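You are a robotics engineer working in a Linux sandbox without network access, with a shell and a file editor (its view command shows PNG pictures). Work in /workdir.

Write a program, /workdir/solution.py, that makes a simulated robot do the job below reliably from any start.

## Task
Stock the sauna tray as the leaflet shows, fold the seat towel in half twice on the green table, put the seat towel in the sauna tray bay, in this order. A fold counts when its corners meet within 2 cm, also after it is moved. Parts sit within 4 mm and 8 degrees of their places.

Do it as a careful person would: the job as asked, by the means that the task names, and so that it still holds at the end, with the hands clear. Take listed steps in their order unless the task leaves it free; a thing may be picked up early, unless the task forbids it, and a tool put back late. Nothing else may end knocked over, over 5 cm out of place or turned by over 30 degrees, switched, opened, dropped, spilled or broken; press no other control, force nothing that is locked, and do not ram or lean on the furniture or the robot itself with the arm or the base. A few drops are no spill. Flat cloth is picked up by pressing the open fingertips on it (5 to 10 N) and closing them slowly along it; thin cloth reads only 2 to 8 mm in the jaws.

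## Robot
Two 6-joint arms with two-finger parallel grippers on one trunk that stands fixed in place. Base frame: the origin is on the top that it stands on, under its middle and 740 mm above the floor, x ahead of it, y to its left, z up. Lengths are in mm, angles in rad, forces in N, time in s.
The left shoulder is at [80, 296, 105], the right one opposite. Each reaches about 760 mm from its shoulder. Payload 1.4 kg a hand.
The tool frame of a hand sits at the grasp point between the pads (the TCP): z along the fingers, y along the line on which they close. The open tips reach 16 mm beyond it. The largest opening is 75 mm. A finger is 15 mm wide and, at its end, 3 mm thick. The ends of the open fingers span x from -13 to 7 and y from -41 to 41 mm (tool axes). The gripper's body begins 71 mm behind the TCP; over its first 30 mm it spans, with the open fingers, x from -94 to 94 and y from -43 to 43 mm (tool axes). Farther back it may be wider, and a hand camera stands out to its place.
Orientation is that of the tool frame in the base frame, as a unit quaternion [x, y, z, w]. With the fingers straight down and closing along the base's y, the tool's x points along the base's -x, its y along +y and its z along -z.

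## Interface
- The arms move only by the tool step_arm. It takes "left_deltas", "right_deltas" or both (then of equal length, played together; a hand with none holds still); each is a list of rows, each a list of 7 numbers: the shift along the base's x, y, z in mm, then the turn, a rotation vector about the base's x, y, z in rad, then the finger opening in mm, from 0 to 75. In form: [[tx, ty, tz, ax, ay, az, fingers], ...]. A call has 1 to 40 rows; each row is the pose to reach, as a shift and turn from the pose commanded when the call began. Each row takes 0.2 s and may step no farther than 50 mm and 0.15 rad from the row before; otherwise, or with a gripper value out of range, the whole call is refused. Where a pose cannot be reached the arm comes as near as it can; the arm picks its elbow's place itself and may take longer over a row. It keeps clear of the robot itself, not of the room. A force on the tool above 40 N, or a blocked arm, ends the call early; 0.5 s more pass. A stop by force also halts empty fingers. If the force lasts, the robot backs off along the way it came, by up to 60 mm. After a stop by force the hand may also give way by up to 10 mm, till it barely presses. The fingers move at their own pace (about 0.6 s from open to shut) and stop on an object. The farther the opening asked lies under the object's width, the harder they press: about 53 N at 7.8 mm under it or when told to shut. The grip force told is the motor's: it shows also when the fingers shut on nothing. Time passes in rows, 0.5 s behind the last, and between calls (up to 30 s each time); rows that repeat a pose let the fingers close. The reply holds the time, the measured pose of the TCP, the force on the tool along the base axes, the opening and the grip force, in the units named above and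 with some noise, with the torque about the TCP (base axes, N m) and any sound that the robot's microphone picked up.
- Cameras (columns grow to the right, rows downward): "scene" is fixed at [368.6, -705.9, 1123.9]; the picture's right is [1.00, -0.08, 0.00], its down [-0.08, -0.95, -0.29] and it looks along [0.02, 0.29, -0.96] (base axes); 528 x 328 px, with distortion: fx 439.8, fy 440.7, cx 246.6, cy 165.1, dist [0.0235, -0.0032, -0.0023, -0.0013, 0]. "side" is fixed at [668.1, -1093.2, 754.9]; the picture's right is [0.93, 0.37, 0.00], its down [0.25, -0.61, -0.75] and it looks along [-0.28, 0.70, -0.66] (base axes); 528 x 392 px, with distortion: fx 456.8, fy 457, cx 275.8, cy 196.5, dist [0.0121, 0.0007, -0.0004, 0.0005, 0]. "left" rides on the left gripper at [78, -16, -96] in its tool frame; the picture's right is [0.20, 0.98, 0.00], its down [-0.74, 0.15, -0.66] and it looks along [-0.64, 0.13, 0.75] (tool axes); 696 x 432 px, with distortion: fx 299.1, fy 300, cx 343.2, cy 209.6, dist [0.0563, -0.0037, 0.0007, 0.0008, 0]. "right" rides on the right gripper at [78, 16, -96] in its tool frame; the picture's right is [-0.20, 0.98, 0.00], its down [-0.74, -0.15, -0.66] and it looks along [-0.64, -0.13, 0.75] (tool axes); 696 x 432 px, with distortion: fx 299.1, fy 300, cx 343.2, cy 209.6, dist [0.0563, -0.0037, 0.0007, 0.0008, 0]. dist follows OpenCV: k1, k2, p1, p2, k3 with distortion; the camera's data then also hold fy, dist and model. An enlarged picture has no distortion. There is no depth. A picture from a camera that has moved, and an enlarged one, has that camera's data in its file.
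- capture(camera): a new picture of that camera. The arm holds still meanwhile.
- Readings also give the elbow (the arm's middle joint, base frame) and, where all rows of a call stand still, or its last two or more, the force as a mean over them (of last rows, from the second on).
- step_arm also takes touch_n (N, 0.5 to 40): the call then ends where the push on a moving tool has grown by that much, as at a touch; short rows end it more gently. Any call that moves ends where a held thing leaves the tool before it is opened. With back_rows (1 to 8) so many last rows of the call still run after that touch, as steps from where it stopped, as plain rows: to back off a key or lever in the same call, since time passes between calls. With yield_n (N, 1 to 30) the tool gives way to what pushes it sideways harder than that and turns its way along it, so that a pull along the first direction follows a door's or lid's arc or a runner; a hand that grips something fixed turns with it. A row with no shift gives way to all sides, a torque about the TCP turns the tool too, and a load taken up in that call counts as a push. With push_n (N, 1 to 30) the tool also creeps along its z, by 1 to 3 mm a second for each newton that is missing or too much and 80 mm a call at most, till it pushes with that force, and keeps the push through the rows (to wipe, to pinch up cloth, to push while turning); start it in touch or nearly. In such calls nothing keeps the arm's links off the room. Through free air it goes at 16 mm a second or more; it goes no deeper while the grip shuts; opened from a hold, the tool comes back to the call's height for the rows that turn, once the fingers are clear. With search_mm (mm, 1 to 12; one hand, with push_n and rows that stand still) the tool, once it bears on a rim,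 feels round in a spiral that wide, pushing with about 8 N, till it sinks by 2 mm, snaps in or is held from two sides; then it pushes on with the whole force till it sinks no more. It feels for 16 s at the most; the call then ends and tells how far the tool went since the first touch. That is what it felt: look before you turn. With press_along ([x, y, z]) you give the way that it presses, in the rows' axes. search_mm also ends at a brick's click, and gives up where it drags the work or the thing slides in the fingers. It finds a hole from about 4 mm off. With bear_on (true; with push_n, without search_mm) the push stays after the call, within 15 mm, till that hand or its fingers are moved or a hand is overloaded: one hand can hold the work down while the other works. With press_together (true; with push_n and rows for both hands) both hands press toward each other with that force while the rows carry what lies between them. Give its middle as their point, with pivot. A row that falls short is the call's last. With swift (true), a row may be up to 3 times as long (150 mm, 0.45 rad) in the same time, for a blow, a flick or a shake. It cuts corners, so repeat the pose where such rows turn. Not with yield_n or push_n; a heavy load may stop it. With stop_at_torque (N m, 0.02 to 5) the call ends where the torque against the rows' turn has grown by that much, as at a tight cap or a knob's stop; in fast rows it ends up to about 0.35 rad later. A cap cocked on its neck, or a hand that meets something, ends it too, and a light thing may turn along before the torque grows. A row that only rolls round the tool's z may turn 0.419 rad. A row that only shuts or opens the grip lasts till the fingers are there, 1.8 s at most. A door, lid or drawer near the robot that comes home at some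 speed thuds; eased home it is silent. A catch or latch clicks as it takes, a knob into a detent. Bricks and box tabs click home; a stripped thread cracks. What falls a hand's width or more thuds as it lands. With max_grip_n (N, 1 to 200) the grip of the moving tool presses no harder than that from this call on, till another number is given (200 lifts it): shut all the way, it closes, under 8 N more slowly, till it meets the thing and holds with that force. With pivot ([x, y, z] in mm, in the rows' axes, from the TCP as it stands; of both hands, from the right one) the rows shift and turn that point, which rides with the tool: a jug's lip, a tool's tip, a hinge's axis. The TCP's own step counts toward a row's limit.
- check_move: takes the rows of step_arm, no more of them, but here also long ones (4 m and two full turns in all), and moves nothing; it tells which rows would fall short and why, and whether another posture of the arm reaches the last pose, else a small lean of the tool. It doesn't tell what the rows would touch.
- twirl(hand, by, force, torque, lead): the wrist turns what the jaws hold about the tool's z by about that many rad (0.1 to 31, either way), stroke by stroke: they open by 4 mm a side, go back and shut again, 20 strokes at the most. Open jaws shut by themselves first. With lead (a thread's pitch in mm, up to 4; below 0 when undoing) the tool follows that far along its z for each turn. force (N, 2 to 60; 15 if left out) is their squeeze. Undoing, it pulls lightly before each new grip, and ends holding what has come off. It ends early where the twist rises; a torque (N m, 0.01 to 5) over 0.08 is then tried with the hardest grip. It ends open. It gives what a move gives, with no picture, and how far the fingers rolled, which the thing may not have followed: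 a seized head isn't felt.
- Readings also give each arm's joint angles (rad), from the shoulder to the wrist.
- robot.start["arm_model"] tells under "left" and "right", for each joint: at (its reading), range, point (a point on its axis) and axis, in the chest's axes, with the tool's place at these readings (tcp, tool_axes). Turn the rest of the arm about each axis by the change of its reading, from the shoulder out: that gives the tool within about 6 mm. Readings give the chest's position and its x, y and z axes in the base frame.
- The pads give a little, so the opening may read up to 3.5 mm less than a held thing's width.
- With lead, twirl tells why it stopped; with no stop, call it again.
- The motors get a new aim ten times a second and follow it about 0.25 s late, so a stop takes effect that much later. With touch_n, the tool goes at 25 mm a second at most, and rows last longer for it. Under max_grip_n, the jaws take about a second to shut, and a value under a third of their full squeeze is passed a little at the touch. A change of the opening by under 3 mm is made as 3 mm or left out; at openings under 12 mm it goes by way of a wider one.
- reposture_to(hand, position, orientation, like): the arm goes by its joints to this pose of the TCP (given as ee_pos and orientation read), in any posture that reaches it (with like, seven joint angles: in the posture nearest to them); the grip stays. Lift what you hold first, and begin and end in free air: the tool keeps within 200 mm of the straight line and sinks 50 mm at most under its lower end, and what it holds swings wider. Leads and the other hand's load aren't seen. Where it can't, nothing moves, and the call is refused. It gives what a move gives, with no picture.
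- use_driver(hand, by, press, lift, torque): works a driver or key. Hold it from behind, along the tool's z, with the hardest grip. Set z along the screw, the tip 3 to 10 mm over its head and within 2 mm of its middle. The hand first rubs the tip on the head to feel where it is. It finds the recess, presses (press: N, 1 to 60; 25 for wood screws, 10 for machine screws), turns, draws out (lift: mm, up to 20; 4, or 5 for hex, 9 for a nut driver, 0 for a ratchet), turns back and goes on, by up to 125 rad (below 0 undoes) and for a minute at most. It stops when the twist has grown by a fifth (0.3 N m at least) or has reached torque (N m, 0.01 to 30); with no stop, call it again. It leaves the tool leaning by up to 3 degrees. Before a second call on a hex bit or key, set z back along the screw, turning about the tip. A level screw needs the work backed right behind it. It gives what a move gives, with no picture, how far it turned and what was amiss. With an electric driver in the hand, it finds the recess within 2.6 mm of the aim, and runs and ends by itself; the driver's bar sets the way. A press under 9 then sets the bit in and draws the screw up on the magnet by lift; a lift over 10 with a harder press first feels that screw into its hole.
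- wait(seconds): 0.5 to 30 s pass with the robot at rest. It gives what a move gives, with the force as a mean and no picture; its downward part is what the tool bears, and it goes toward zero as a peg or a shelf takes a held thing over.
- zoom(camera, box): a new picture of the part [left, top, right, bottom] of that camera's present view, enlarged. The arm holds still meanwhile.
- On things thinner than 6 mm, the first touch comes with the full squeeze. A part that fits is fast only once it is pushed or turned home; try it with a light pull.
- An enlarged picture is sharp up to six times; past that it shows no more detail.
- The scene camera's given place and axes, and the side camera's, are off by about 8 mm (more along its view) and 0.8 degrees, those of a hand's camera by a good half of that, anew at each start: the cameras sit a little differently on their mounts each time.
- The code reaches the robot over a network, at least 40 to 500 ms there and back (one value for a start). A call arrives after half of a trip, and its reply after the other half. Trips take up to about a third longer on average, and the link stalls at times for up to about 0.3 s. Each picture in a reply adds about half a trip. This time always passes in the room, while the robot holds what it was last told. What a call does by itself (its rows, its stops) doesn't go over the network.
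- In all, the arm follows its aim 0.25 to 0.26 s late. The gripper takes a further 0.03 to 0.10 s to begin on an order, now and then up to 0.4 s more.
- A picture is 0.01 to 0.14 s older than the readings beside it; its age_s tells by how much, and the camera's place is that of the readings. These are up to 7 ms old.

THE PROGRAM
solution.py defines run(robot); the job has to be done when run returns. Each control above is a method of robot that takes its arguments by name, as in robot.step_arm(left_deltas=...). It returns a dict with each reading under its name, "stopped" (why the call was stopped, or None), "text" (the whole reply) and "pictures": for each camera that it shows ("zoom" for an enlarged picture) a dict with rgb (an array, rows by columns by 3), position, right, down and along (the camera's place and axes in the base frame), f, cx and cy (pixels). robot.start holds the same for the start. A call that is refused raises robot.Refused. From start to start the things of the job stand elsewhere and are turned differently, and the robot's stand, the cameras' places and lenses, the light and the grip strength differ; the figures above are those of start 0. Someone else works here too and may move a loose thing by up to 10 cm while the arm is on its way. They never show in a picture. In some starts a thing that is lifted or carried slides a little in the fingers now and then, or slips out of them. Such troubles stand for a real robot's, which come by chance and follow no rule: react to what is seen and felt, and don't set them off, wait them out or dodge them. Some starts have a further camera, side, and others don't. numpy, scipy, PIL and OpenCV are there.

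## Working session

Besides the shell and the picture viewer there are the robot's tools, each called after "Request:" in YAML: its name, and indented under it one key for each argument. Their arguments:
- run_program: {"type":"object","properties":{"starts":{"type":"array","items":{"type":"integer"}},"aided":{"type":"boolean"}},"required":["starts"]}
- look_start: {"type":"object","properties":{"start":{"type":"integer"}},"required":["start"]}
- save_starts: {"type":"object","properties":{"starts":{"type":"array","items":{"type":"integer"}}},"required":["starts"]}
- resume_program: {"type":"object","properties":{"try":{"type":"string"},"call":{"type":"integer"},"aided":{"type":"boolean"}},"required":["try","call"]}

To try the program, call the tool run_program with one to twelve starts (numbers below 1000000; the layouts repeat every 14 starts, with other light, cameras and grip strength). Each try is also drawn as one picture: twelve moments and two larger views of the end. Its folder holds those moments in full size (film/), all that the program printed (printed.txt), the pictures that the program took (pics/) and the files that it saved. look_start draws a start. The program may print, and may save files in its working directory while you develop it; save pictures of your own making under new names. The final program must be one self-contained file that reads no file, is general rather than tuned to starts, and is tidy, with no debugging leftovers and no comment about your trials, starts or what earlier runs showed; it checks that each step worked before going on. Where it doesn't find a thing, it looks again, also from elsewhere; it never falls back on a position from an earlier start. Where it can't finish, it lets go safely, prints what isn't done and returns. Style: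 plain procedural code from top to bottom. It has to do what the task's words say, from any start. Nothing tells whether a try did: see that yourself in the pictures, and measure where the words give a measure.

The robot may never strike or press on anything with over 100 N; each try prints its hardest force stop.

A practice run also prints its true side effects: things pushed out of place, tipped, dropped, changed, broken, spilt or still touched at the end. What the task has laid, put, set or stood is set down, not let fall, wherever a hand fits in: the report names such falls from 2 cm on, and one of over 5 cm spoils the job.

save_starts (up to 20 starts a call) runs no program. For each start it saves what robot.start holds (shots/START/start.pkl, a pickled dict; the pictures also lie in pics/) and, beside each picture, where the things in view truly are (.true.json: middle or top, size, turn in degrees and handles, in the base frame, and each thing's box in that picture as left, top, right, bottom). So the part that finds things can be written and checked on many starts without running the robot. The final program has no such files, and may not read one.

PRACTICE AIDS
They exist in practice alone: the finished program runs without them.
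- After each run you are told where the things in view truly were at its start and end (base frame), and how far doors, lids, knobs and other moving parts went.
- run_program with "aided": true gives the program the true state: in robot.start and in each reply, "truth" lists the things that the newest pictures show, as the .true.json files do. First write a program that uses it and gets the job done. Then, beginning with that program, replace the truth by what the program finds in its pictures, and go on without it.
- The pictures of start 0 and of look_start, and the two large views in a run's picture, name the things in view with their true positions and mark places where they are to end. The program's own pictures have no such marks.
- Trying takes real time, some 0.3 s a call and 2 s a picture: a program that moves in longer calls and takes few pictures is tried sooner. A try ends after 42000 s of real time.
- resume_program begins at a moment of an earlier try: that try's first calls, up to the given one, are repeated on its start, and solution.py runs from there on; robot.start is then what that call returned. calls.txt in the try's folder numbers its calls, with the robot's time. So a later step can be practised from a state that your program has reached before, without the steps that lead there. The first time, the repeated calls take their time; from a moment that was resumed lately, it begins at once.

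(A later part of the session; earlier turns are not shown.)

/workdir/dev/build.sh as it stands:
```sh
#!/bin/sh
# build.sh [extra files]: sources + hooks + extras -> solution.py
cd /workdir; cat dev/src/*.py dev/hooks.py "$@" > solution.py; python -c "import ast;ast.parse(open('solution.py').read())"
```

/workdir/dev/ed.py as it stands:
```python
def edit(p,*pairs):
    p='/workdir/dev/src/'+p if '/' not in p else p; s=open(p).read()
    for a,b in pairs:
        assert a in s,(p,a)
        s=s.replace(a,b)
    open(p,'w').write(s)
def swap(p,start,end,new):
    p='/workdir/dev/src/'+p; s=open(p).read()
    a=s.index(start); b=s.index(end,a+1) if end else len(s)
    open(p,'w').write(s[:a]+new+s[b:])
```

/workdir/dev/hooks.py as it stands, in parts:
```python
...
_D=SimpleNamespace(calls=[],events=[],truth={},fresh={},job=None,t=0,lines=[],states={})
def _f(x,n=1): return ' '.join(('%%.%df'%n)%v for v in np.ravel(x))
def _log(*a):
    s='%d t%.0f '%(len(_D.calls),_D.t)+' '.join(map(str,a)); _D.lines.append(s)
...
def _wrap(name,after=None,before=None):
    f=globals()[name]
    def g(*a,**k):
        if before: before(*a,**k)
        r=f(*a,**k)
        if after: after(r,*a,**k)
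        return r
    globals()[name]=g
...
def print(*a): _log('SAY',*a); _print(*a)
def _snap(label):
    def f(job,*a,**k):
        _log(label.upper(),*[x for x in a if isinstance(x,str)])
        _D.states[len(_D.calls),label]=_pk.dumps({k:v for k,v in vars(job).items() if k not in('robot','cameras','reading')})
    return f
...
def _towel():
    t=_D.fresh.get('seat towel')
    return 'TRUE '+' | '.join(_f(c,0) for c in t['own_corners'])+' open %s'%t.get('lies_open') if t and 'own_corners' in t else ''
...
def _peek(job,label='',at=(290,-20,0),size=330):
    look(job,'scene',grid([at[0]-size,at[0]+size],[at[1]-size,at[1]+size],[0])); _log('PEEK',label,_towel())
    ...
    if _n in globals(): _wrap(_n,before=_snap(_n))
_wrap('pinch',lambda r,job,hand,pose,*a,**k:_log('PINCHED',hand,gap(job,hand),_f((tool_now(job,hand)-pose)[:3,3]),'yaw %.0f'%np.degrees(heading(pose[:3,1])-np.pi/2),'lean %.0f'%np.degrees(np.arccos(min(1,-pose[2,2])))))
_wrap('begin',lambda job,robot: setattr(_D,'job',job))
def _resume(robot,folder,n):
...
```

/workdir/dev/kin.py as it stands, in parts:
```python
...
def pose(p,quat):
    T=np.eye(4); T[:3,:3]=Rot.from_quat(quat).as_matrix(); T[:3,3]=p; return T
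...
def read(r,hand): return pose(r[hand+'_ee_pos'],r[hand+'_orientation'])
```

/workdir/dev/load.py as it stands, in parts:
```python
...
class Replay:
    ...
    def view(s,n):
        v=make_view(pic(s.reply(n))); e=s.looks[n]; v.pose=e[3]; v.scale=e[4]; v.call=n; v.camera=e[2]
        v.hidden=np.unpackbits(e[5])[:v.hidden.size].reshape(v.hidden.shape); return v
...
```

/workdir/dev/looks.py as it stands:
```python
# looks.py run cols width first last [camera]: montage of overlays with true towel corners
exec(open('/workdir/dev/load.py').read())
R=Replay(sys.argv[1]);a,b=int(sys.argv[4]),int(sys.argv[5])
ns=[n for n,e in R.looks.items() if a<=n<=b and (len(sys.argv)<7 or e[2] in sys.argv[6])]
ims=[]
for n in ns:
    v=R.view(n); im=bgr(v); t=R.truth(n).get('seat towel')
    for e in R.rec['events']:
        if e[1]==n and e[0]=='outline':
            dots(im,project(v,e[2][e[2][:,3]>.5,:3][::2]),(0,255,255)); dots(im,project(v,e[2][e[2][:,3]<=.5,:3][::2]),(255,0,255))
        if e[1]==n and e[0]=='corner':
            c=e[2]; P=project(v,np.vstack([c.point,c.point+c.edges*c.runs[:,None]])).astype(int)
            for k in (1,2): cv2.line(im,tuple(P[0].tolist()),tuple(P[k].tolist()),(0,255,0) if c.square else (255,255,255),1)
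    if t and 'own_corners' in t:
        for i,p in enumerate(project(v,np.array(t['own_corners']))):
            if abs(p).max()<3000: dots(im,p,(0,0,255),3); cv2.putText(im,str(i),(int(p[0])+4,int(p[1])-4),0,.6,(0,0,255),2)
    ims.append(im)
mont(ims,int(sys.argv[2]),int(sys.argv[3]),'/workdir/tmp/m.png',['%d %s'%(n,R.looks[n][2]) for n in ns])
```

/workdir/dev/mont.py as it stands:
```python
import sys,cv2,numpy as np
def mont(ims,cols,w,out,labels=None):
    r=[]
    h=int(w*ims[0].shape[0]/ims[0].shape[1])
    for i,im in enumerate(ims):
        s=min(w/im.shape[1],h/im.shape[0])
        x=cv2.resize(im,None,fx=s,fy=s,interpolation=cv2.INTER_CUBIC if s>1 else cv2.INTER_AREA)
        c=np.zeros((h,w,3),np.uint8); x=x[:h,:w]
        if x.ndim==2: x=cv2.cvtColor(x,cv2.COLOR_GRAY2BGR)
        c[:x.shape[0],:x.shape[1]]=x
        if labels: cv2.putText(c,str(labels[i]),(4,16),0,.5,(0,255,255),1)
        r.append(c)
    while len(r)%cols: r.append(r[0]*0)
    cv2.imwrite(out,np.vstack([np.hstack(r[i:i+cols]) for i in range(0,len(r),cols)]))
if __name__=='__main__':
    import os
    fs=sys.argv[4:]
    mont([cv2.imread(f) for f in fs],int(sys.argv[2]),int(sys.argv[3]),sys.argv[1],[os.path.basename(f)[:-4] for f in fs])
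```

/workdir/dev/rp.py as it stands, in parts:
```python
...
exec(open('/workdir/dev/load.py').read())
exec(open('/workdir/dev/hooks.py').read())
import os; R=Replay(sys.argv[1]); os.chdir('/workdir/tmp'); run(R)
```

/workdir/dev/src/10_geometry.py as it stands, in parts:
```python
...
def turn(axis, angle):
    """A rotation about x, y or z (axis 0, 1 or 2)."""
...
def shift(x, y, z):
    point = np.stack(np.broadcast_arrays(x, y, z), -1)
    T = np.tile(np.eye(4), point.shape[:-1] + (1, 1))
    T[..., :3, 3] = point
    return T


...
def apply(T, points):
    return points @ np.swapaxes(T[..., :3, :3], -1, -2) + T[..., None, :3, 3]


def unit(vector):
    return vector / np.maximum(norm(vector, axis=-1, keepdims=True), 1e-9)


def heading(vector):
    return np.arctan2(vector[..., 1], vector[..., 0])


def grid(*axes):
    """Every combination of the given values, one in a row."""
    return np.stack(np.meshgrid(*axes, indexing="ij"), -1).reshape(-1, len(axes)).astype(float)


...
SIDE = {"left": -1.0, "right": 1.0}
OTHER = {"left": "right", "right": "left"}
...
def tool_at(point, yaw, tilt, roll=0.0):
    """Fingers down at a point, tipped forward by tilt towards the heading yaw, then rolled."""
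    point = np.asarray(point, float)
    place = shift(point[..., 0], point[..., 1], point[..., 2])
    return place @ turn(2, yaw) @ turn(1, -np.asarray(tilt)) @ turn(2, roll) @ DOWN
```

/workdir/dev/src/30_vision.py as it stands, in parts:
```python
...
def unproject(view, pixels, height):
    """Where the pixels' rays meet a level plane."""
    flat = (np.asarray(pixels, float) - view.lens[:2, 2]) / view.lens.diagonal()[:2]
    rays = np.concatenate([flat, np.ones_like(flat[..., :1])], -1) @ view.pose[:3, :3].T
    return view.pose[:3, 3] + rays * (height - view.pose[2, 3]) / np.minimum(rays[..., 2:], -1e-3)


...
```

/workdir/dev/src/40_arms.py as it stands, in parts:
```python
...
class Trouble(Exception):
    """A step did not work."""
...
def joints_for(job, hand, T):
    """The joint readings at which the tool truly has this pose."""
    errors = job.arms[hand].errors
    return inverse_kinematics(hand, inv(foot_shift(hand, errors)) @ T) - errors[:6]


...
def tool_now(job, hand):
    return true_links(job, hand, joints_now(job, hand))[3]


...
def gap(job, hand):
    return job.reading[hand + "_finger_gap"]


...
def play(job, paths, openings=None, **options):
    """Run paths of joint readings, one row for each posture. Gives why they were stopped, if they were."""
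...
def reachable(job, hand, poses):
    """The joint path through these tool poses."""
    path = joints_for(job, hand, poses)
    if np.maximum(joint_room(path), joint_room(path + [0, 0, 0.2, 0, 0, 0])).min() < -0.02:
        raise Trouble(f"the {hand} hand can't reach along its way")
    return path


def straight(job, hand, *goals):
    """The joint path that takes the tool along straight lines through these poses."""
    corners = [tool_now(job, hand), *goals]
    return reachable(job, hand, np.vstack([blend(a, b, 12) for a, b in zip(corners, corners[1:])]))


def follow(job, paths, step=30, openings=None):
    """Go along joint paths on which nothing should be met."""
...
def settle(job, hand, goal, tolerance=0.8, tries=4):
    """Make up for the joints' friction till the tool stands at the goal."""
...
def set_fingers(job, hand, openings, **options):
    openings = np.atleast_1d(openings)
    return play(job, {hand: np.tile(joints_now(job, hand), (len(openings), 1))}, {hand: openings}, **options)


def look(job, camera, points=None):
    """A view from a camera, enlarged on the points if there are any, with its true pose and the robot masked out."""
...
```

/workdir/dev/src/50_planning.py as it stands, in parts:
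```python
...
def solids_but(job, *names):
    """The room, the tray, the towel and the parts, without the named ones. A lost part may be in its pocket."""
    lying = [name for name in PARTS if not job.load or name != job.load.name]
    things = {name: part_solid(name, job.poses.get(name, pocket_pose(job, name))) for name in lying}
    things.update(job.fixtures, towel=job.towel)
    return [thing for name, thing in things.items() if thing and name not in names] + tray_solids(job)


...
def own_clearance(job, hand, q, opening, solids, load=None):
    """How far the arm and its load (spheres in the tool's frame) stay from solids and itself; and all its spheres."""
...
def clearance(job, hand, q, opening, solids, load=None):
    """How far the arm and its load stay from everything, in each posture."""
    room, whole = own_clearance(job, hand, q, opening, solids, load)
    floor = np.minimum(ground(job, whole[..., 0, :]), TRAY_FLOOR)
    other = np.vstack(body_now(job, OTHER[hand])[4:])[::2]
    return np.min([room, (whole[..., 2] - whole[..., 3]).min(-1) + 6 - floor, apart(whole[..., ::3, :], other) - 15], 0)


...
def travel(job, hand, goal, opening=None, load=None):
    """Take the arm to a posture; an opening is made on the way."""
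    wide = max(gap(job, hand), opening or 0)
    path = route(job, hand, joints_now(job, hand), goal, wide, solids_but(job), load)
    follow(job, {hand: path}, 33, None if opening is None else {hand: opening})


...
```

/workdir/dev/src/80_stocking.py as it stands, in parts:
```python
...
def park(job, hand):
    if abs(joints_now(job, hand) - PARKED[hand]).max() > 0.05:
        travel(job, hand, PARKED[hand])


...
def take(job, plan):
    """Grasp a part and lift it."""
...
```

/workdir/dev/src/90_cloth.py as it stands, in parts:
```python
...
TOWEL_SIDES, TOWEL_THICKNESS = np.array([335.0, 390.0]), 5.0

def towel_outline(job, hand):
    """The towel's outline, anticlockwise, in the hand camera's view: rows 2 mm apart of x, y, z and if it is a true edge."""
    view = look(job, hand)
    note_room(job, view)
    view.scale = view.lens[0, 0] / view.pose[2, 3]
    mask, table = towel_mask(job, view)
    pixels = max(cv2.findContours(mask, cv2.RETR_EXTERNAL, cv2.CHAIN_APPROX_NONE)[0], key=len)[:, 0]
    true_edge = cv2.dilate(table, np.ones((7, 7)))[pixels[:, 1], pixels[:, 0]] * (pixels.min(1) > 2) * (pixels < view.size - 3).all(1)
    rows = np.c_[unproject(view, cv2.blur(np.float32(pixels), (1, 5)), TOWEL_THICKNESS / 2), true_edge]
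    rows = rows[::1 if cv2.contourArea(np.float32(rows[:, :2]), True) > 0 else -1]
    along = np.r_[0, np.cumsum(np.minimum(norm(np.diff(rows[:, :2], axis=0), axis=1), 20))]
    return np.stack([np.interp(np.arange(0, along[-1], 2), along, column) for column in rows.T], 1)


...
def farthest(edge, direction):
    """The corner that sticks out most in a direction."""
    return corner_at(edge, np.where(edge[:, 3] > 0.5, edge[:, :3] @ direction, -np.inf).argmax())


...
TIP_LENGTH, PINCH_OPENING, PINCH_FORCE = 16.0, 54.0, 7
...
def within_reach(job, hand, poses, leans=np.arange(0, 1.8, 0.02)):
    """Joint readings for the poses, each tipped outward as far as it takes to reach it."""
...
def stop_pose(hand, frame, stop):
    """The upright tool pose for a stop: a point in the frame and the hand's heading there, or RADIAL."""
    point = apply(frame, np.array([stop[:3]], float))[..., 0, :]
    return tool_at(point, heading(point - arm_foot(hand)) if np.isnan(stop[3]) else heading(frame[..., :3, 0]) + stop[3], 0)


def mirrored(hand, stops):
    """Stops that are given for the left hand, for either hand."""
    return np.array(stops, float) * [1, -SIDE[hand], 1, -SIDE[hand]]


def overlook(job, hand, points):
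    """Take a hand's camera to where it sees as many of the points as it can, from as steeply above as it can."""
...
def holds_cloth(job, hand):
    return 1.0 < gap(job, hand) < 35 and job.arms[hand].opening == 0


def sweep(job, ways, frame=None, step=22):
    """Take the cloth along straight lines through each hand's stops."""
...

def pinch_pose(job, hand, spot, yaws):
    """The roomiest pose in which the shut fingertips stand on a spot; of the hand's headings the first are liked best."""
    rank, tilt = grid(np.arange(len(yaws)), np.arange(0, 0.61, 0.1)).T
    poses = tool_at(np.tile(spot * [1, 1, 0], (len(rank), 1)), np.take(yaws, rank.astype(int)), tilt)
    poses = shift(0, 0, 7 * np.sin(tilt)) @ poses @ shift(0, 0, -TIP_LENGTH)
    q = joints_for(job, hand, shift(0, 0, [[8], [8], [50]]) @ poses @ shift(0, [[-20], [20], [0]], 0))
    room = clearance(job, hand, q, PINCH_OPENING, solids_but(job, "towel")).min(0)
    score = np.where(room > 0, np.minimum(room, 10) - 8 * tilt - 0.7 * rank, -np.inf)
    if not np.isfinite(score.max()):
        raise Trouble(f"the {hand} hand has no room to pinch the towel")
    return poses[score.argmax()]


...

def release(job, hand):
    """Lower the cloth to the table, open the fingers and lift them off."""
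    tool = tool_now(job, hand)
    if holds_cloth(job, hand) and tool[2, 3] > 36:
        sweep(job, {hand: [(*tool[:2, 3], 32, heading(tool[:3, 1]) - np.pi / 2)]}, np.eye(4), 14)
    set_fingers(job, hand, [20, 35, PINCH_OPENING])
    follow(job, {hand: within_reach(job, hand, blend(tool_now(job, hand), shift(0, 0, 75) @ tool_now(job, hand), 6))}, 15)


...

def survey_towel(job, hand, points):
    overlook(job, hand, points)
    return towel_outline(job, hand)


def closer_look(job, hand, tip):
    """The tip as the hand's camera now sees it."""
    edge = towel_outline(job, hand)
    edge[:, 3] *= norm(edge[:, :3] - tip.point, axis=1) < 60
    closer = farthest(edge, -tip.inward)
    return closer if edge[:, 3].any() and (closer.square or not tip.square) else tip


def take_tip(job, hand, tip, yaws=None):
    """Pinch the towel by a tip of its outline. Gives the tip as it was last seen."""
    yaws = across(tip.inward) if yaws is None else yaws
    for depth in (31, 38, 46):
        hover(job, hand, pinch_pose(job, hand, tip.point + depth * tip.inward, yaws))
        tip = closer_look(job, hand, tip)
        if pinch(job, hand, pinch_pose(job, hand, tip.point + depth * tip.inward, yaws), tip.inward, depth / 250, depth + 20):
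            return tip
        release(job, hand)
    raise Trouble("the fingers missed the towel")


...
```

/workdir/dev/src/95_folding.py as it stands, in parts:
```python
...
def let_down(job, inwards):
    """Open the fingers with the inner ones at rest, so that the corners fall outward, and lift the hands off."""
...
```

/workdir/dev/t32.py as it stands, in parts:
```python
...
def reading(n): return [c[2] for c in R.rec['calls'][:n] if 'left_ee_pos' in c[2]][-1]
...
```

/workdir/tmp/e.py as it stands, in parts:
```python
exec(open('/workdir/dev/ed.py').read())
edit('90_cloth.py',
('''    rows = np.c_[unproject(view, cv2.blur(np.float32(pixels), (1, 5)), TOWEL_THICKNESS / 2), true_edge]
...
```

View /workdir/runs/038_start2/pics/471_right.png

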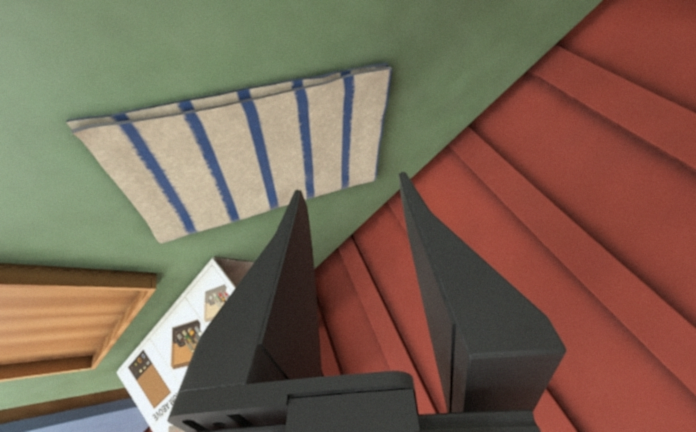

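```bash
cd /workdir && cat dev/ed.py && python - <<'E'
exec(open('/workdir/dev/ed.py').read())
swap('90_cloth.py','def pinch_pose(','def release(','''def plan_pinch(job, hand, point, inward, yaws, depth, sway):
    """The roomiest way to pinch the cloth so deep inside a point of its outline; the first headings are liked best.

    The inner fingertip pins the cloth. The outer one, set lower by the sway, sweeps the edge against it.
    """
    openings = np.r_[np.linspace(min(depth + 22, 75), 13, 8), 0, 0, 0]
    half = np.maximum(openings - 6, 0)[:, None] / 2
    rank, tilt = grid(np.arange(len(yaws)), np.arange(0, 0.61, 0.1)).T
    tips = tool_at((point + depth * inward) * [1, 1, 0], np.take(yaws, rank.astype(int)), tilt)
    side = np.sign(tips[:, :3, 1] @ inward)
    poses = (shift(0, 0, 7 * np.sin(tilt) + half * np.sin(sway)) @ tips @ shift(0, -side * half, 0)
             @ turn(0, -side * sway) @ shift(0, 0, -TIP_LENGTH))
    q = joints_for(job, hand, shift(0, 0, [[8], [45], [8]]) @ poses[[0, 0, -1]])
    room = clearance(job, hand, q, openings[0], solids_but(job, "towel")).min(0)
    score = np.where(room > 0, np.minimum(room, 10) - 8 * tilt - 0.7 * rank, -np.inf)
    if not np.isfinite(score.max()):
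        raise Trouble(f"the {hand} hand has no room to pinch the towel")
    return SimpleNamespace(hand=hand, poses=poses[:, score.argmax()], openings=openings, score=score.max())


def across(direction):
    """Headings at which the fingers close about along a direction, the truest first."""
    return heading(direction) + grid([0, -0.35, 0.35, -0.7, 0.7], [-np.pi / 2, np.pi / 2]).sum(1)


def hover(job, plan):
    if not holds_cloth(job, OTHER[plan.hand]):
        park(job, OTHER[plan.hand])
    travel(job, plan.hand, joints_for(job, plan.hand, shift(0, 0, 45) @ plan.poses[0]), 75)


def pinch(job, plan):
    """Press the open fingertips on the cloth and close them along it. Gives whether they hold it."""
    hand, start, opening = plan.hand, plan.poses[0], plan.openings[0]
    follow(job, {hand: straight(job, hand, shift(0, 0, 32) @ start, shift(0, 0, 14) @ start)}, 10, {hand: opening})
    settle(job, hand, shift(0, 0, 14) @ start, 1.5, 2)
    press = {"push_n": PINCH_FORCE, "press_along": [0, 0, -1]}
    for rows in (8, 4, 4, 4):
        height = tool_now(job, hand)[2, 3]
        set_fingers(job, hand, [opening] * rows, **press)
        if height - tool_now(job, hand)[2, 3] < 1.5:
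            break
    play(job, {hand: reachable(job, hand, plan.poses @ inv(start) @ tool_now(job, hand))}, {hand: plan.openings}, **press)
    if job.reading[hand + "_grasp_force"] < 40:
        for force in (40, 200):
            set_fingers(job, hand, [0] * 3, max_grip_n=force)
    return holds_cloth(job, hand)


''')
edit('90_cloth.py',('''        hover(job, hand, pinch_pose(job, hand, tip.point + depth * tip.inward, yaws))
        tip = closer_look(job, hand, tip)
        if pinch(job, hand, pinch_pose(job, hand, tip.point + depth * tip.inward, yaws), tip.inward, depth / 250, depth + 20):
''','''        hover(job, plan_pinch(job, hand, tip.point, tip.inward, yaws, depth, depth / 250))
        tip = closer_look(job, hand, tip)
        if pinch(job, plan_pinch(job, hand, tip.point, tip.inward, yaws, depth, depth / 250)):
'''),
('''def towel_outline(job, hand):''','''def towel_outline(job, hand, layers=1):'''),
('''    rows = np.c_[unproject(view, cv2.blur(np.float32(pixels), (1, 5)), TOWEL_THICKNESS / 2), true_edge]
    rows = rows[::1 if cv2.contourArea(np.float32(rows[:, :2]), True) > 0 else -1]
''','''    rows = np.c_[unproject(view, cv2.blur(np.float32(pixels), (1, 5)), 0), true_edge]
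    rows = rows[::1 if cv2.contourArea(np.float32(rows[:, :2]), True) > 0 else -1]
    to_camera = view.pose[:3, 3] - rows[:, :3]
    hindmost = np.cross(np.roll(rows, -4, 0)[:, :3] - np.roll(rows, 4, 0)[:, :3], to_camera)[:, 2:] > 0
    rows[:, :2] += to_camera[:, :2] / to_camera[:, 2:] * np.where(hindmost, layers + 0.3, 0.3) * TOWEL_THICKNESS
'''),
('''def survey_towel(job, hand, points):
    overlook(job, hand, points)
    return towel_outline(job, hand)''','''def survey_towel(job, hand, points, layers=1):
    overlook(job, hand, points)
    return towel_outline(job, hand, layers)'''))
edit('../hooks.py',("""_wrap('pinch',lambda r,job,hand,pose,*a,**k:_log('PINCHED',hand,gap(job,hand),_f((tool_now(job,hand)-pose)[:3,3]),'yaw %.0f'%np.degrees(heading(pose[:3,1])-np.pi/2),'lean %.0f'%np.degrees(np.arccos(min(1,-pose[2,2])))))""",
"""_wrap('pinch',lambda r,job,p:_log('PINCHED',p.hand,gap(job,p.hand),_f((tool_now(job,p.hand)-p.poses[-1])[:3,3]),'yaw %.0f'%np.degrees(heading(p.poses[-1][:3,1])-np.pi/2),'lean %.0f'%np.degrees(np.arccos(min(1,-p.poses[-1][2,2])))))"""))
E
cat > dev/xlib.py <<'E'


def _zoom(job,hand): look(job,hand,tool_now(job,hand)[:3,3]+grid([-55,55],[-55,55],[-25,10]))
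def _grips(job,*a):
    for h in SIDE:
        if holds_cloth(job,h):
            _zoom(job,h); C=np.array(_D.fresh['seat towel']['own_corners']); c=apply(inv(tool_now(job,h)),C); i=np.where(norm(c,axis=1)<60)[0]
            _log('GRIP',h,i,' | '.join(_f(x,0) for x in c[i]),'tcp',_f(tool_now(job,h)[:3,3]),_towel())
_wrap('let_down',before=_grips)
def _side(job,at,size):
    pass
E
cat > dev/x3.py <<'E'
def _main(robot):
    job=_resume(robot,'038_start2',413); h='right'
    edge=towel_outline(job,h,2)
    c={k:farthest(edge,unit(np.array([*k,0.]))).point for k in [(-1,-1),(1,-1),(-1,1),(1,1)]}
    a=(c[-1,-1]+c[1,-1])/2; b=(c[-1,1]+c[1,1])/2; inward=unit(b-a); L=norm(b-a); _log('L',L,a,b)
    plan=plan_pinch(job,h,a,inward,[heading(inward)-np.pi/2],32,0.25)
    hover(job,plan); pinch(job,plan); _zoom(job,h)
    W=shift(*a[:2],0)@turn(2,heading(inward)-np.pi/2)
    sweep(job,{h:[(0,65,85,0),(0,L/2,165,0)]},W,14); _peek(job,at=(350,-60,0),size=200)
    sweep(job,{h:[(0,L-85,115,0),(0,L-42,70,0)]},W,14); _peek(job,at=(350,-60,0),size=200); look(job,h)
    sweep(job,{h:[(0,L-22,50,0),(0,L-22,36,0)]},W,8)
    let_down(job,{h:-inward})
    edge=survey_towel(job,'right',grid([260,460],[-60,110],[0]),4); park(job,h); _peek(job,at=(350,20,0),size=130)
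    _snap('end')(job)
E
sh dev/build.sh dev/xlib.py dev/x3.py
```

```text
def edit(p,*pairs):
    p='/workdir/dev/src/'+p if '/' not in p else p; s=open(p).read()
    for a,b in pairs:
        assert a in s,(p,a)
        s=s.replace(a,b)
    open(p,'w').write(s)
def swap(p,start,end,new):
    p='/workdir/dev/src/'+p; s=open(p).read()
    a=s.index(start); b=s.index(end,a+1) if end else len(s)
    open(p,'w').write(s[:a]+new+s[b:])Traceback (most recent call last):
  File "<stdin>", line 73, in <module>
  File "<string>", line 2, in edit
FileNotFoundError: [Errno 2] No such file or directory: '../hooks.py'
```

Request:
resume_program:
  try: "038_start2"
  call: 413
  aided: true

```text
start 2: the program ran to its end; ended at 751 s after 11 calls; force stops 0; side effects: st cloth is still touched; picture: runs/040_start2/film.png
truly, at the start (base frame, mm): tar shampoo bottle middle [453.0, -198.0, 57.0], turned -25.0 degrees; lotion bottle middle [154.0, -330.0, 52.0], turned 131.0 degrees; birch scent bottle middle [250.0, -316.0, 49.0], turned -47.0 degrees; sauna honey bottle middle [179.0, -428.0, 40.0], turned -138.0 degrees; tar soap bar middle [300.0, -375.0, 35.0], turned 103.0 degrees; sauna sand timer middle [482.0, -267.0, 9.0], turned -44.0 degrees; nail brush middle [354.0, -253.0, 43.0], turned -136.0 degrees; pumice stone middle [242.0, -461.0, 38.0], turned 78.0 degrees; seat towel middle [217.0, -139.0, 21.0], its own corners [[182.0, -137.0, 3.0], [99.0, -172.0, 3.0], [236.0, -263.0, 3.0], [270.0, 8.0, 3.0]], 29% lying open; green table top [375.0, -191.0, 0.0], turned -45.0 degrees; sauna tray bay top [541.0, -463.0, 5.0], turned -45.0 degrees; sauna tray middle [502.0, -502.0, 15.0], turned -45.0 degrees
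truly, at the end (base frame, mm): tar shampoo bottle middle [466.0, -675.0, 63.0], turned -69.0 degrees; lotion bottle middle [330.0, -537.0, 58.0], turned 11.0 degrees; birch scent bottle middle [420.0, -629.0, 55.0], turned 147.0 degrees; sauna honey bottle middle [378.0, -584.0, 46.0], turned 117.0 degrees; tar soap bar middle [504.0, -628.0, 41.0], turned 135.0 degrees; sauna sand timer middle [458.0, -583.0, 71.0], turned -45.0 degrees; nail brush middle [418.0, -540.0, 49.0], turned -45.0 degrees; pumice stone middle [372.0, -497.0, 44.0], turned 134.0 degrees; seat towel middle [356.0, -61.0, 6.0], its own corners [[267.0, 106.0, 13.0], [268.0, -222.0, 15.0], [270.0, -226.0, 3.0], [265.0, 104.0, 6.0]], 49% lying open; green table top [375.0, -191.0, 0.0], turned -45.0 degrees; sauna tray bay top [541.0, -463.0, 5.0], turned -45.0 degrees; sauna tray middle [502.0, -502.0, 15.0], turned -45.0 degrees; leaflet middle [753.0, -277.0, 133.0], turned -45.0 degrees
TypeError: <lambda>() missing 1 required positional argument: 'pose'
424 t750 END cpu 0 8
```

```bash
cd /workdir && python - <<'E'
exec(open('/workdir/dev/ed.py').read())
edit('/workdir/dev/hooks.py',("""_wrap('pinch',lambda r,job,hand,pose,*a,**k:_log('PINCHED',hand,gap(job,hand),_f((tool_now(job,hand)-pose)[:3,3]),'yaw %.0f'%np.degrees(heading(pose[:3,1])-np.pi/2),'lean %.0f'%np.degrees(np.arccos(min(1,-pose[2,2])))))""",
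"""_wrap('pinch',lambda r,job,p:_log('PINCHED',p.hand,gap(job,p.hand),_f((tool_now(job,p.hand)-p.poses[-1])[:3,3]),'yaw %.0f'%np.degrees(heading(p.poses[-1][:3,1])-np.pi/2),'lean %.0f'%np.degrees(np.arccos(min(1,-p.poses[-1][2,2])))))"""))
E
sh dev/build.sh dev/xlib.py dev/x3.py; cut -c1-200 runs/040_start2/log.txt
```

```text
418 t738  outline right 577 TRUE 266 108 13 | 263 -224 15 | 259 -228 3 | 264 106 6 open 0.52
418 t738  corner 256 -225 square 88 runs [220 220] true#2 err -3.1 2.6 -3.0
418 t738  corner 448 -239 square 79 runs [220 168] true#1 err 184.9 -14.8 -15.0
418 t738  corner 263 111 square 92 runs [212 220] true#3 err -1.4 5.1 -6.0
418 t738  corner 453 104 square 84 runs [122 220] true#0 err 187.1 -3.9 -13.0
418 t738 L 339.6930242616284 [ 351.90091036 -232.07904892    0.        ] [3.57806326e+02 1.07562640e+02 1.24942333e-14]
419 t741   step r 10 d 165.8 -186.1 -191.3 at 354 -228 72 F 0 -0 0 gap 74.8 0.1  
419 t741 PINCH
420 t742   step r 4 d -0.6 0.0 -34.2 at 352 -229 37 F 0 -0 0 gap 53.7 0.2  
421 t743   step r 1 d 1.2 1.0 1.6 at 354 -227 37 F -1 -0 -0 gap 53.7 0.1  
422 t746   step r 8 d 0.0 0.0 0.0 at 353 -228 22 F 3 -1 13 gap 53.7 0.1 {'push_n': 7} 
423 t747   step r 4 d 0.0 0.0 0.0 at 353 -228 22 F 2 -1 7 gap 53.7 0.1 {'push_n': 7} 
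424 t750   step r 11 d 0.5 24.3 -5.9 at 348 -203 21 F 0 -0 8 gap 4.3 56.5 {'push_n': 7} 
424 t750 CRASH TypeError: <lambda>() missing 1 required positional argument: 'pose' < 2141, in _main < 2118, in run < Traceback (most recent call last):
424 t750 END cpu 0 8
```

Request:
resume_program:
  try: "038_start2"
  call: 413
  aided: true

```text
start 2: the program ran to its end; ended at 779 s after 25 calls; force stops 0; side effects: none; picture: runs/041_start2/film.png
truly, at the start (base frame, mm): tar shampoo bottle middle [453.0, -198.0, 57.0], turned -25.0 degrees; lotion bottle middle [154.0, -330.0, 52.0], turned 131.0 degrees; birch scent bottle middle [250.0, -316.0, 49.0], turned -47.0 degrees; sauna honey bottle middle [179.0, -428.0, 40.0], turned -138.0 degrees; tar soap bar middle [300.0, -375.0, 35.0], turned 103.0 degrees; sauna sand timer middle [482.0, -267.0, 9.0], turned -44.0 degrees; nail brush middle [354.0, -253.0, 43.0], turned -136.0 degrees; pumice stone middle [242.0, -461.0, 38.0], turned 78.0 degrees; seat towel middle [217.0, -139.0, 21.0], its own corners [[182.0, -137.0, 3.0], [99.0, -172.0, 3.0], [236.0, -263.0, 3.0], [270.0, 8.0, 3.0]], 29% lying open; green table top [375.0, -191.0, 0.0], turned -45.0 degrees; sauna tray bay top [541.0, -463.0, 5.0], turned -45.0 degrees; sauna tray middle [502.0, -502.0, 15.0], turned -45.0 degrees
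truly, at the end (base frame, mm): tar shampoo bottle middle [466.0, -675.0, 63.0], turned -69.0 degrees; lotion bottle middle [330.0, -537.0, 58.0], turned 11.0 degrees; birch scent bottle middle [420.0, -629.0, 55.0], turned 147.0 degrees; sauna honey bottle middle [378.0, -584.0, 46.0], turned 117.0 degrees; tar soap bar middle [504.0, -628.0, 41.0], turned 135.0 degrees; sauna sand timer middle [458.0, -583.0, 71.0], turned -45.0 degrees; nail brush middle [418.0, -540.0, 49.0], turned -45.0 degrees; pumice stone middle [372.0, -497.0, 44.0], turned 134.0 degrees; seat towel middle [362.0, 29.0, 13.0], its own corners [[266.0, 108.0, 12.0], [279.0, 122.0, 11.0], [282.0, 106.0, 23.0], [264.0, 106.0, 6.0]], 27% lying open; green table top [375.0, -191.0, 0.0], turned -45.0 degrees; sauna tray bay top [541.0, -463.0, 5.0], turned -45.0 degrees
438 t779 END cpu 1 8
```

```bash
cd /workdir && cut -c1-200 runs/041_start2/log.txt | tail -28; python dev/looks.py 041_start2 3 520 420 440
```

```text
418 t738  corner 256 -225 square 88 runs [220 220] true#2 err -3.1 2.6 -3.0
418 t738  corner 448 -239 square 79 runs [220 168] true#1 err 184.9 -14.8 -15.0
418 t738  corner 263 111 square 92 runs [212 220] true#3 err -1.4 5.1 -6.0
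418 t738  corner 453 104 square 84 runs [122 220] true#0 err 187.1 -3.9 -13.0
418 t738 L 339.6930242616284 [ 351.90091036 -232.07904892    0.        ] [3.57806326e+02 1.07562640e+02 1.24942333e-14]
419 t741   step r 10 d 165.8 -186.1 -191.3 at 354 -228 72 F -0 -0 0 gap 74.8 0.1  
419 t741 PINCH
420 t742   step r 4 d -0.1 0.5 -34.3 at 353 -229 38 F -1 -0 0 gap 53.7 0.2  
421 t745   step r 8 d 0.0 0.0 0.0 at 352 -228 22 F -0 -1 8 gap 53.7 0.0 {'push_n': 7} 
422 t746   step r 4 d 0.0 0.0 0.0 at 352 -228 22 F 2 -0 8 gap 53.7 0.1 {'push_n': 7} 
423 t749   step r 11 d 0.5 24.3 -5.9 at 347 -205 20 F 0 -1 10 gap 4.3 55.8 {'push_n': 7} 
423 t749 PINCHED right 4.3 -7.2 -0.7 1.8 yaw -1 lean 14
425 t754   step r 17 d 8.8 143.3 148.7 at 362 -60 165 F -1 -2 -1 gap 4.3 56.4  
426 t754 PEEK  TRUE 267 106 13 | 319 -105 113 | 333 -116 95 | 264 105 6 open 0.31
427 t758   step r 14 d -3.1 127.2 -90.6 at 361 66 75 F -2 -2 -1 gap 4.3 55.8  
428 t758 PEEK  TRUE 267 107 13 | 287 102 43 | 288 86 43 | 264 105 7 open 0.27
430 t763   step r 19 d -1.6 22.1 -34.6 at 356 86 41 F -2 -2 1 gap 4.3 55.9  
431 t763 GRIP right []  tcp 354.8 83.9 36.0 TRUE 266 107 13 | 283 121 22 | 286 104 28 | 264 106 7 open 0.26
431 t763 LET_DOWN
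432 t765   step r 4 d 0.3 20.0 1.4 at 358 107 42 F -2 -2 -1 gap 44.3 0.6  
433 t767   step r 6 d -1.7 -1.2 69.6 at 358 108 110 F 1 2 1 gap 44.3 0.1  
434 t770   step r 9 d -63.1 -97.0 253.1 at 296 13 365 F -0 -0 -0 gap 44.3 0.0  
435 t770  outline right 376 TRUE 266 108 12 | 279 122 11 | 282 106 23 | 264 106 6 open 0.27
436 t775   step r 20 d 13.0 -575.2 -20.5 at 307 -562 344 F 0 0 -0 gap 44.3 0.0  
437 t779   step r 16 d -475.2 6.4 -12.3 at -169 -560 330 F -1 -1 1 gap 44.3 0.0  
438 t779 PEEK  TRUE 266 108 12 | 279 122 11 | 282 106 23 | 264 106 6 open 0.27
438 t779 END
438 t779 END cpu 1 8
```

View /workdir/tmp/m.png

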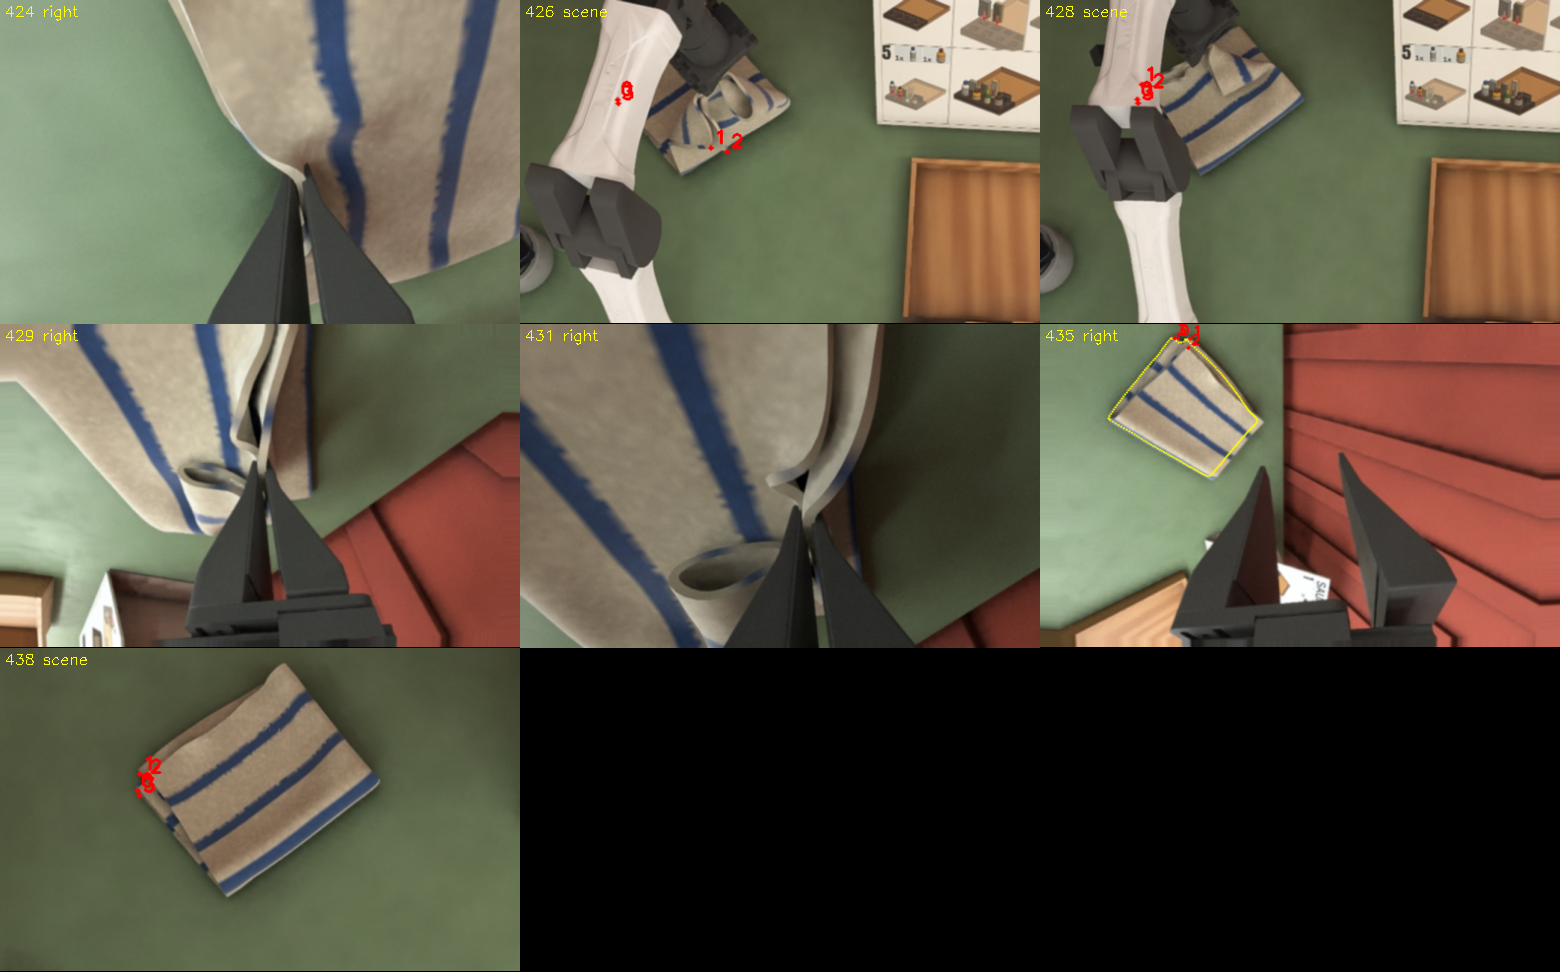

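```bash
cd /workdir
cat dev/load.py; cat > dev/t34.py <<'E'
exec(open('/workdir/dev/load.py').read())
import pickle
rec=pickle.load(open('/workdir/runs/041_start2/rec.pkl','rb'))
job=SimpleNamespace(**pickle.loads(list(rec['states'].values())[-1]))
job.reading=[c for c in rec['calls'] if 'left_joint angles' in c[2]][-1][2]
print(job.desk[:2,3],job.leaflet[:2,3],job.tray[:2,3])
F=-1.8
stops=[(80,150,16,F),(60,150,420,-0.6),(40,150,345,-1.05),(275,150,180,-np.pi/2),(280,150,100,-1.05),(250,150,200,-1.05),(90,300,50,np.nan),(120,-180,490,np.nan)]
x,y,yaw=grid(np.arange(130,221,10),np.arange(-160,-39,10),[0,.15,.25,.35,.45,.55]).T
frames=shift(x,y,0)@turn(2,yaw)
S=solids_but(job)
room=np.array([own_clearance(job,h,within_reach(job,h,stop_pose(h,frames,s),np.arange(0,1.5,.1)),30,S)[0] for h in SIDE for s in mirrored(h,stops)])
# fold 2 pick with right hand at left end
def sw(p,sway,tilt): return frames@tool_at(np.array(p,float),0,tilt)@turn(0,sway)@shift(0,0,-16)
pick=np.max([own_clearance(job,'right',joints_for(job,'right',sw((155,162,45),-0.25*s,t)),50,S)[0] for t in (0,.1,.2,.3) for s in (SG,)],0) if 0 else None
for s in (1,-1):
    T=sw((155,162,45),0.25*s,0)[0]; print(s,T[:3,2])
pick=np.array([own_clearance(job,'right',joints_for(job,'right',sw((155,162,45),0.25,t)),50,S)[0] for t in (0,.1,.2,.3,.4)])
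rel=own_clearance(job,'right',joints_for(job,'right',sw((155,-160,25),-0.7,0)),30,S)[0]
for Y in np.unique(yaw):
    m=np.where(yaw==Y)[0]; sc=np.minimum(np.minimum(room.min(0),rel),pick[:4].max(0)); 
    for i in m[np.argsort(-sc[m])[:2]]: print('yaw',Y,x[i],y[i],'min %.0f'%sc[i],room[:,i].round().astype(int),'pick',pick[:,i].round(),'rel %.0f'%rel[i])
E
python dev/t34.py
```

```text
import glob,pickle,sys,json,time
sys.path.insert(0,'/workdir/dev')
for _f in sorted(glob.glob('/workdir/dev/src/*.py')): exec(compile(open(_f).read(),_f,'exec'))
from mont import mont
np.set_printoptions(precision=2,suppress=True,linewidth=170)
NAMES={'pumice stone':'pumice stone','nail brush':'nail brush','soap':'tar soap bar','sand timer':'sauna sand timer','tar bottle':'tar shampoo bottle','birch bottle':'birch scent bottle','honey bottle':'sauna honey bottle','lotion bottle':'lotion bottle'}
TRUE_TRAY=shift(502,-502,0)@turn(2,-np.pi/4)
def true_pose(t):
    return shift(*t['centre'])@turn(2,np.radians(t['yaw']))@turn(0,-np.radians(t['tilt']))@shift(0,0,-t['size'][2]/2)
def bgr(v): return np.clip(v.rgb[:,:,::-1],0,255).astype(np.uint8).copy()
def dots(im,u,c=(0,0,255),r=1):
    for p in np.reshape(u,(-1,2)):
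        if abs(p).max()<5000: cv2.circle(im,(int(p[0]*16),int(p[1]*16)),r*12,c,-1,cv2.LINE_AA,4)
def pic(r): return list(r['pictures'].values())[0]
DATA=sorted(glob.glob('/workdir/runs/009_*/log.pkl'))
def truth_job(s):
    S=pickle.load(open(f'/workdir/shots/{s}/start.pkl','rb'));tr={}
    for f in glob.glob(f'/workdir/shots/{s}/**/*.true.json',recursive=True):
        d=json.load(open(f));tr.update({t['name']:t for t in (d if isinstance(d,list) else d['things'])})
    job=SimpleNamespace(reading=S,arms={},poses={},fixtures={},tray=TRUE_TRAY,rng=np.random.default_rng(0),truth=tr)
    for h in SIDE: job.arms[h]=SimpleNamespace(errors=np.zeros(15),mount=inv(links(h,joints_now(job,h))[3])@make_view(S['pictures'][h]).pose,opening=75.)
    job.fixtures.update(trunk=solid(np.eye(4),(110,110,110),55),mast=solid(np.eye(4),(60,60,2000),30))
    job.fixtures['wall']=solid(shift(332,332,-100)@turn(2,-np.pi/4)@shift(0,200,0),(4000,400,2000))
    lf=tr.get('leaflet',{'centre':[730,-230],'yaw':-45});job.leaflet=shift(*lf['centre'][:2],0)@turn(2,np.radians(lf['yaw']))@shift(0,-96.5,0)@turn(0,LEAFLET_LEAN)
    job.fixtures['leaflet']=solid(job.leaflet@shift(0,40,-30),LEAFLET.size+[0,80,30])
    job.stocked=[];job.barred=[];job.hints=[];job.load=None;job.towel=solid(shift(*tr['seat towel']['centre'][:2],0),(190,190,55),95)
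    job.table=apply(shift(375,-191,0)@turn(2,-np.pi/4),np.array([[-640,-340,0],[640,-340,0],[640,340,0],[-640,340,0.]]))[:,:2]
    for n in PARTS:
        if NAMES[n] in tr: job.poses[n]=true_pose(tr[NAMES[n]])
    return job
class Replay:
    """Gives the recorded replies of a try in order."""
    class Refused(Exception): pass
    def __init__(s,folder,at=0):
        s.folder='/workdir/runs/'+folder; s.rec=pickle.load(open(s.folder+'/rec.pkl','rb')); s.start=s.rec['start']; s.i=at
        s.files={int(f.split('/')[-1].split('_')[0]):f for f in glob.glob(s.folder+'/pics/*.png')}
        mine=[i+1 for i,c in enumerate(s.rec['calls']) if c[2]['pictures']]
        s.file=dict(zip(mine,[s.files[k] for k in sorted(s.files) if k>0][-len(mine):]))
        s.looks={e[1]:e for e in s.rec['events'] if e[0]=='look'}
    def reply(s,n):
        r=dict(s.rec['calls'][n-1][2]); r['pictures']={c:dict(p,rgb=cv2.imread(s.file[n])[:,:,::-1]) for c,p in r['pictures'].items()}
        return r
    def __getattr__(s,name):
        def call(**kw):
            s.i+=1
            if s.i>len(s.rec['calls']) or s.rec['calls'][s.i-1][0]!=name: raise EOFError((s.i,name))
            return s.reply(s.i)
        return call
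    def view(s,n):
        v=make_view(pic(s.reply(n))); e=s.looks[n]; v.pose=e[3]; v.scale=e[4]; v.call=n; v.camera=e[2]
        v.hidden=np.unpackbits(e[5])[:v.hidden.size].reshape(v.hidden.shape); return v
    def truth(s,n): return {t['name']:t for t in s.rec['calls'][n-1][2].get('truth') or []}
    def job(s,n):
        """The job as last saved at or before call n, with the readings of call n."""
        key=[k for k in s.rec['states'] if k[0]<=n][-1]
        job=SimpleNamespace(**pickle.loads(s.rec['states'][key])); job.robot=s; s.i=n
        job.reading=([s.start]+[c[2] for c in s.rec['calls'][:n] if 'left_ee_pos' in c[2]])[-1]
        job.cameras={c:make_view(pic(s.reply(i+1))) for i,c in enumerate(('scene','left','right'))}
        return job
    def overlay(s,n):
        v=s.view(n); im=bgr(v)
        for e in s.rec['events']:
            if e[0]=='locate' and e[1]==n:
                th={'tray':TRAY,'leaflet':LEAFLET,**PARTS}[e[2]]
                dots(im,project(v,apply(e[3],outline(v,th,e[3])[::3,:3])),(255,255,0))
                dots(im,project(v,apply(e[5].pose,outline(v,th,e[5].pose)[:,:3])),(0,0,255))
            if e[0]=='tray' and e[1]==n: dots(im,project(v,apply(e[2],TRAY.edges[:,:3])),(0,255,0))
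        cv2.drawContours(im,cv2.findContours(v.hidden,cv2.RETR_LIST,cv2.CHAIN_APPROX_NONE)[0],-1,(255,0,255),1)
        return im
def draw_solids(im,v,job):
    for t in solids_but(job):
        P=project(v,apply(inv(t.inverse),grid([-1,1],[-1,1],[-1,1])*np.minimum(t.half,[900,900,3000])))
        if t.half[2]>500: P=project(v,apply(inv(t.inverse),grid([-1,1],[-1,1],[0,1])*[min(t.half[0],600),t.half[1],100]-[0,0,inv(t.inverse)[2,3]]))
        cv2.polylines(im,[cv2.convexHull(np.int32(np.clip(P,-3000,3000)))],True,(0,255,255),1)
    cv2.polylines(im,[np.int32(project(v,np.c_[job.table,np.zeros(len(job.table))]))],True,(255,128,0),1)
    return im
[180. -80.] [ 687.64 -341.22] [ 502.65 -501.59]
1 [ 0.   -0.25 -0.97]
-1 [ 0.    0.25 -0.97]
yaw 0.0 130.0 -160.0 min -400 [ 105   69   54   66  122  107   47 -400   21 -255 -194   33   72   45   26  135] pick [ 6. 40. 70. 98. 93.] rel 24
yaw 0.0 130.0 -150.0 min -400 [ 104   75   55   79   47  115   40 -400   22 -240 -186   32   77   45   32  132] pick [-8. 27. 59. 87. 96.] rel 28
yaw 0.15 130.0 -160.0 min -400 [  85   54   59   46   43   76   19 -400   37 -115 -131   81   84   40   10  115] pick [ 4. 42. 76. 74. 64.] rel 44
yaw 0.15 130.0 -150.0 min -400 [  84   61   59   54   54   82   12 -400   42 -103 -123   80   82   39   16  112] pick [-11.  29.  64.  78.  68.] rel 48
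yaw 0.25 130.0 -160.0 min -400 [  70   43   59   73   86   37    7 -400   48   -8  -83   77   73   35   16   99] pick [ 5. 45. 67. 55. 44.] rel 47
yaw 0.25 130.0 -150.0 min -400 [  70   41   61   79   93   42    2 -400   52   16  -74   75   71   34   17   98] pick [-11.  31.  69.  59.  49.] rel 52
yaw 0.35 130.0 -160.0 min -400 [  54   35   48   37  115   56    2 -400   57   66  -27   72   62   88   14   82] pick [ 8. 50. 49. 36. 24.] rel 53
yaw 0.35 130.0 -150.0 min -400 [  54   44   52   41  113   59   -3 -400   63   75  -11   70   58   86   21   81] pick [-8. 36. 53. 41. 29.] rel 58
yaw 0.45 130.0 -160.0 min -400 [  38   28   38   53  110   66    3 -400   65   50   39   66   50   84   35   64] pick [12. 47. 32. 18.  5.] rel 63
yaw 0.45 130.0 -150.0 min -400 [  38   38   42   55  107   68   -2 -400   71   54   50   63   45   82   40   64] pick [-4. 42. 37. 23. 10.] rel 68
yaw 0.55 130.0 -160.0 min -400 [  23   22   28   61  103   70  -20 -400   52   72   47   60   37   80   35   47] pick [ 18.  33.  19.   5. -10.] rel 64
yaw 0.55 130.0 -150.0 min -400 [  23   32   32   63   99   70  -13 -400   69   75   52   57  100   77   40   46] pick [ 2. 37. 22.  8. -7.] rel 70
```

```bash
cd /workdir && sed -i 's/,(90,300,50,np.nan),(120,-180,490,np.nan)\]/]/' dev/t34.py && python dev/t34.py
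```

```text
[180. -80.] [ 687.64 -341.22] [ 502.65 -501.59]
1 [ 0.   -0.25 -0.97]
-1 [ 0.    0.25 -0.97]
yaw 0.0 180.0 -130.0 min 35 [140 102  53  72  74  86  76  39  36  63  51  81] pick [-400.  -72.   -6.   41.   81.] rel 35
yaw 0.0 190.0 -130.0 min 30 [145 102  53  65  82  66  85  54  63  57  39  76] pick [-400. -400.  -20.   34.   78.] rel 30
yaw 0.15 160.0 -120.0 min 45 [112  93  53  53  47  81  80  47  45  60  45  79] pick [-400.  -62.    1.   49.   89.] rel 48
yaw 0.15 170.0 -120.0 min 40 [122  97  53  44  74  74  89  60  40  54  71  74] pick [-400.  -90.   -8.   44.   88.] rel 44
yaw 0.25 170.0 -130.0 min 43 [110  80  57  66  70  91  97  77  60  45  63  68] pick [-400.  -37.   24.   74.   93.] rel 43
yaw 0.25 150.0 -130.0 min 41 [90 74 57 78 86 41 79 50 47 60 43 79] pick [-83. -16.  34.  78.  76.] rel 52
yaw 0.35 140.0 -110.0 min 46 [69 84 53 52 73 65 92 66 46 51 89 72] pick [-400.  -60.    7.   58.   62.] rel 75
yaw 0.35 160.0 -150.0 min 45 [84 45 64 83 90 47 87 79 59 51 69 72] pick [-30.  24.  71.  66.  55.] rel 45
yaw 0.45 140.0 -130.0 min 49 [51 50 56 58 88 68 91 77 58 49 91 71] pick [-57.   5.  54.  41.  30.] rel 74
yaw 0.45 140.0 -140.0 min 47 [49 47 53 55 95 67 85 73 52 53 90 75] pick [-30.  24.  48.  35.  24.] rel 68
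yaw 0.55 160.0 -130.0 min 48 [55 49 57 61 74 70 75 49 58 97 49 48] pick [-64.   9.  50.  37.  26.] rel 50
yaw 0.55 150.0 -90.0 min 47 [ 51  92  50  65  49  68 134  48  61  82  85 109] pick [-400. -400.  -30.   48.   47.] rel 47
```

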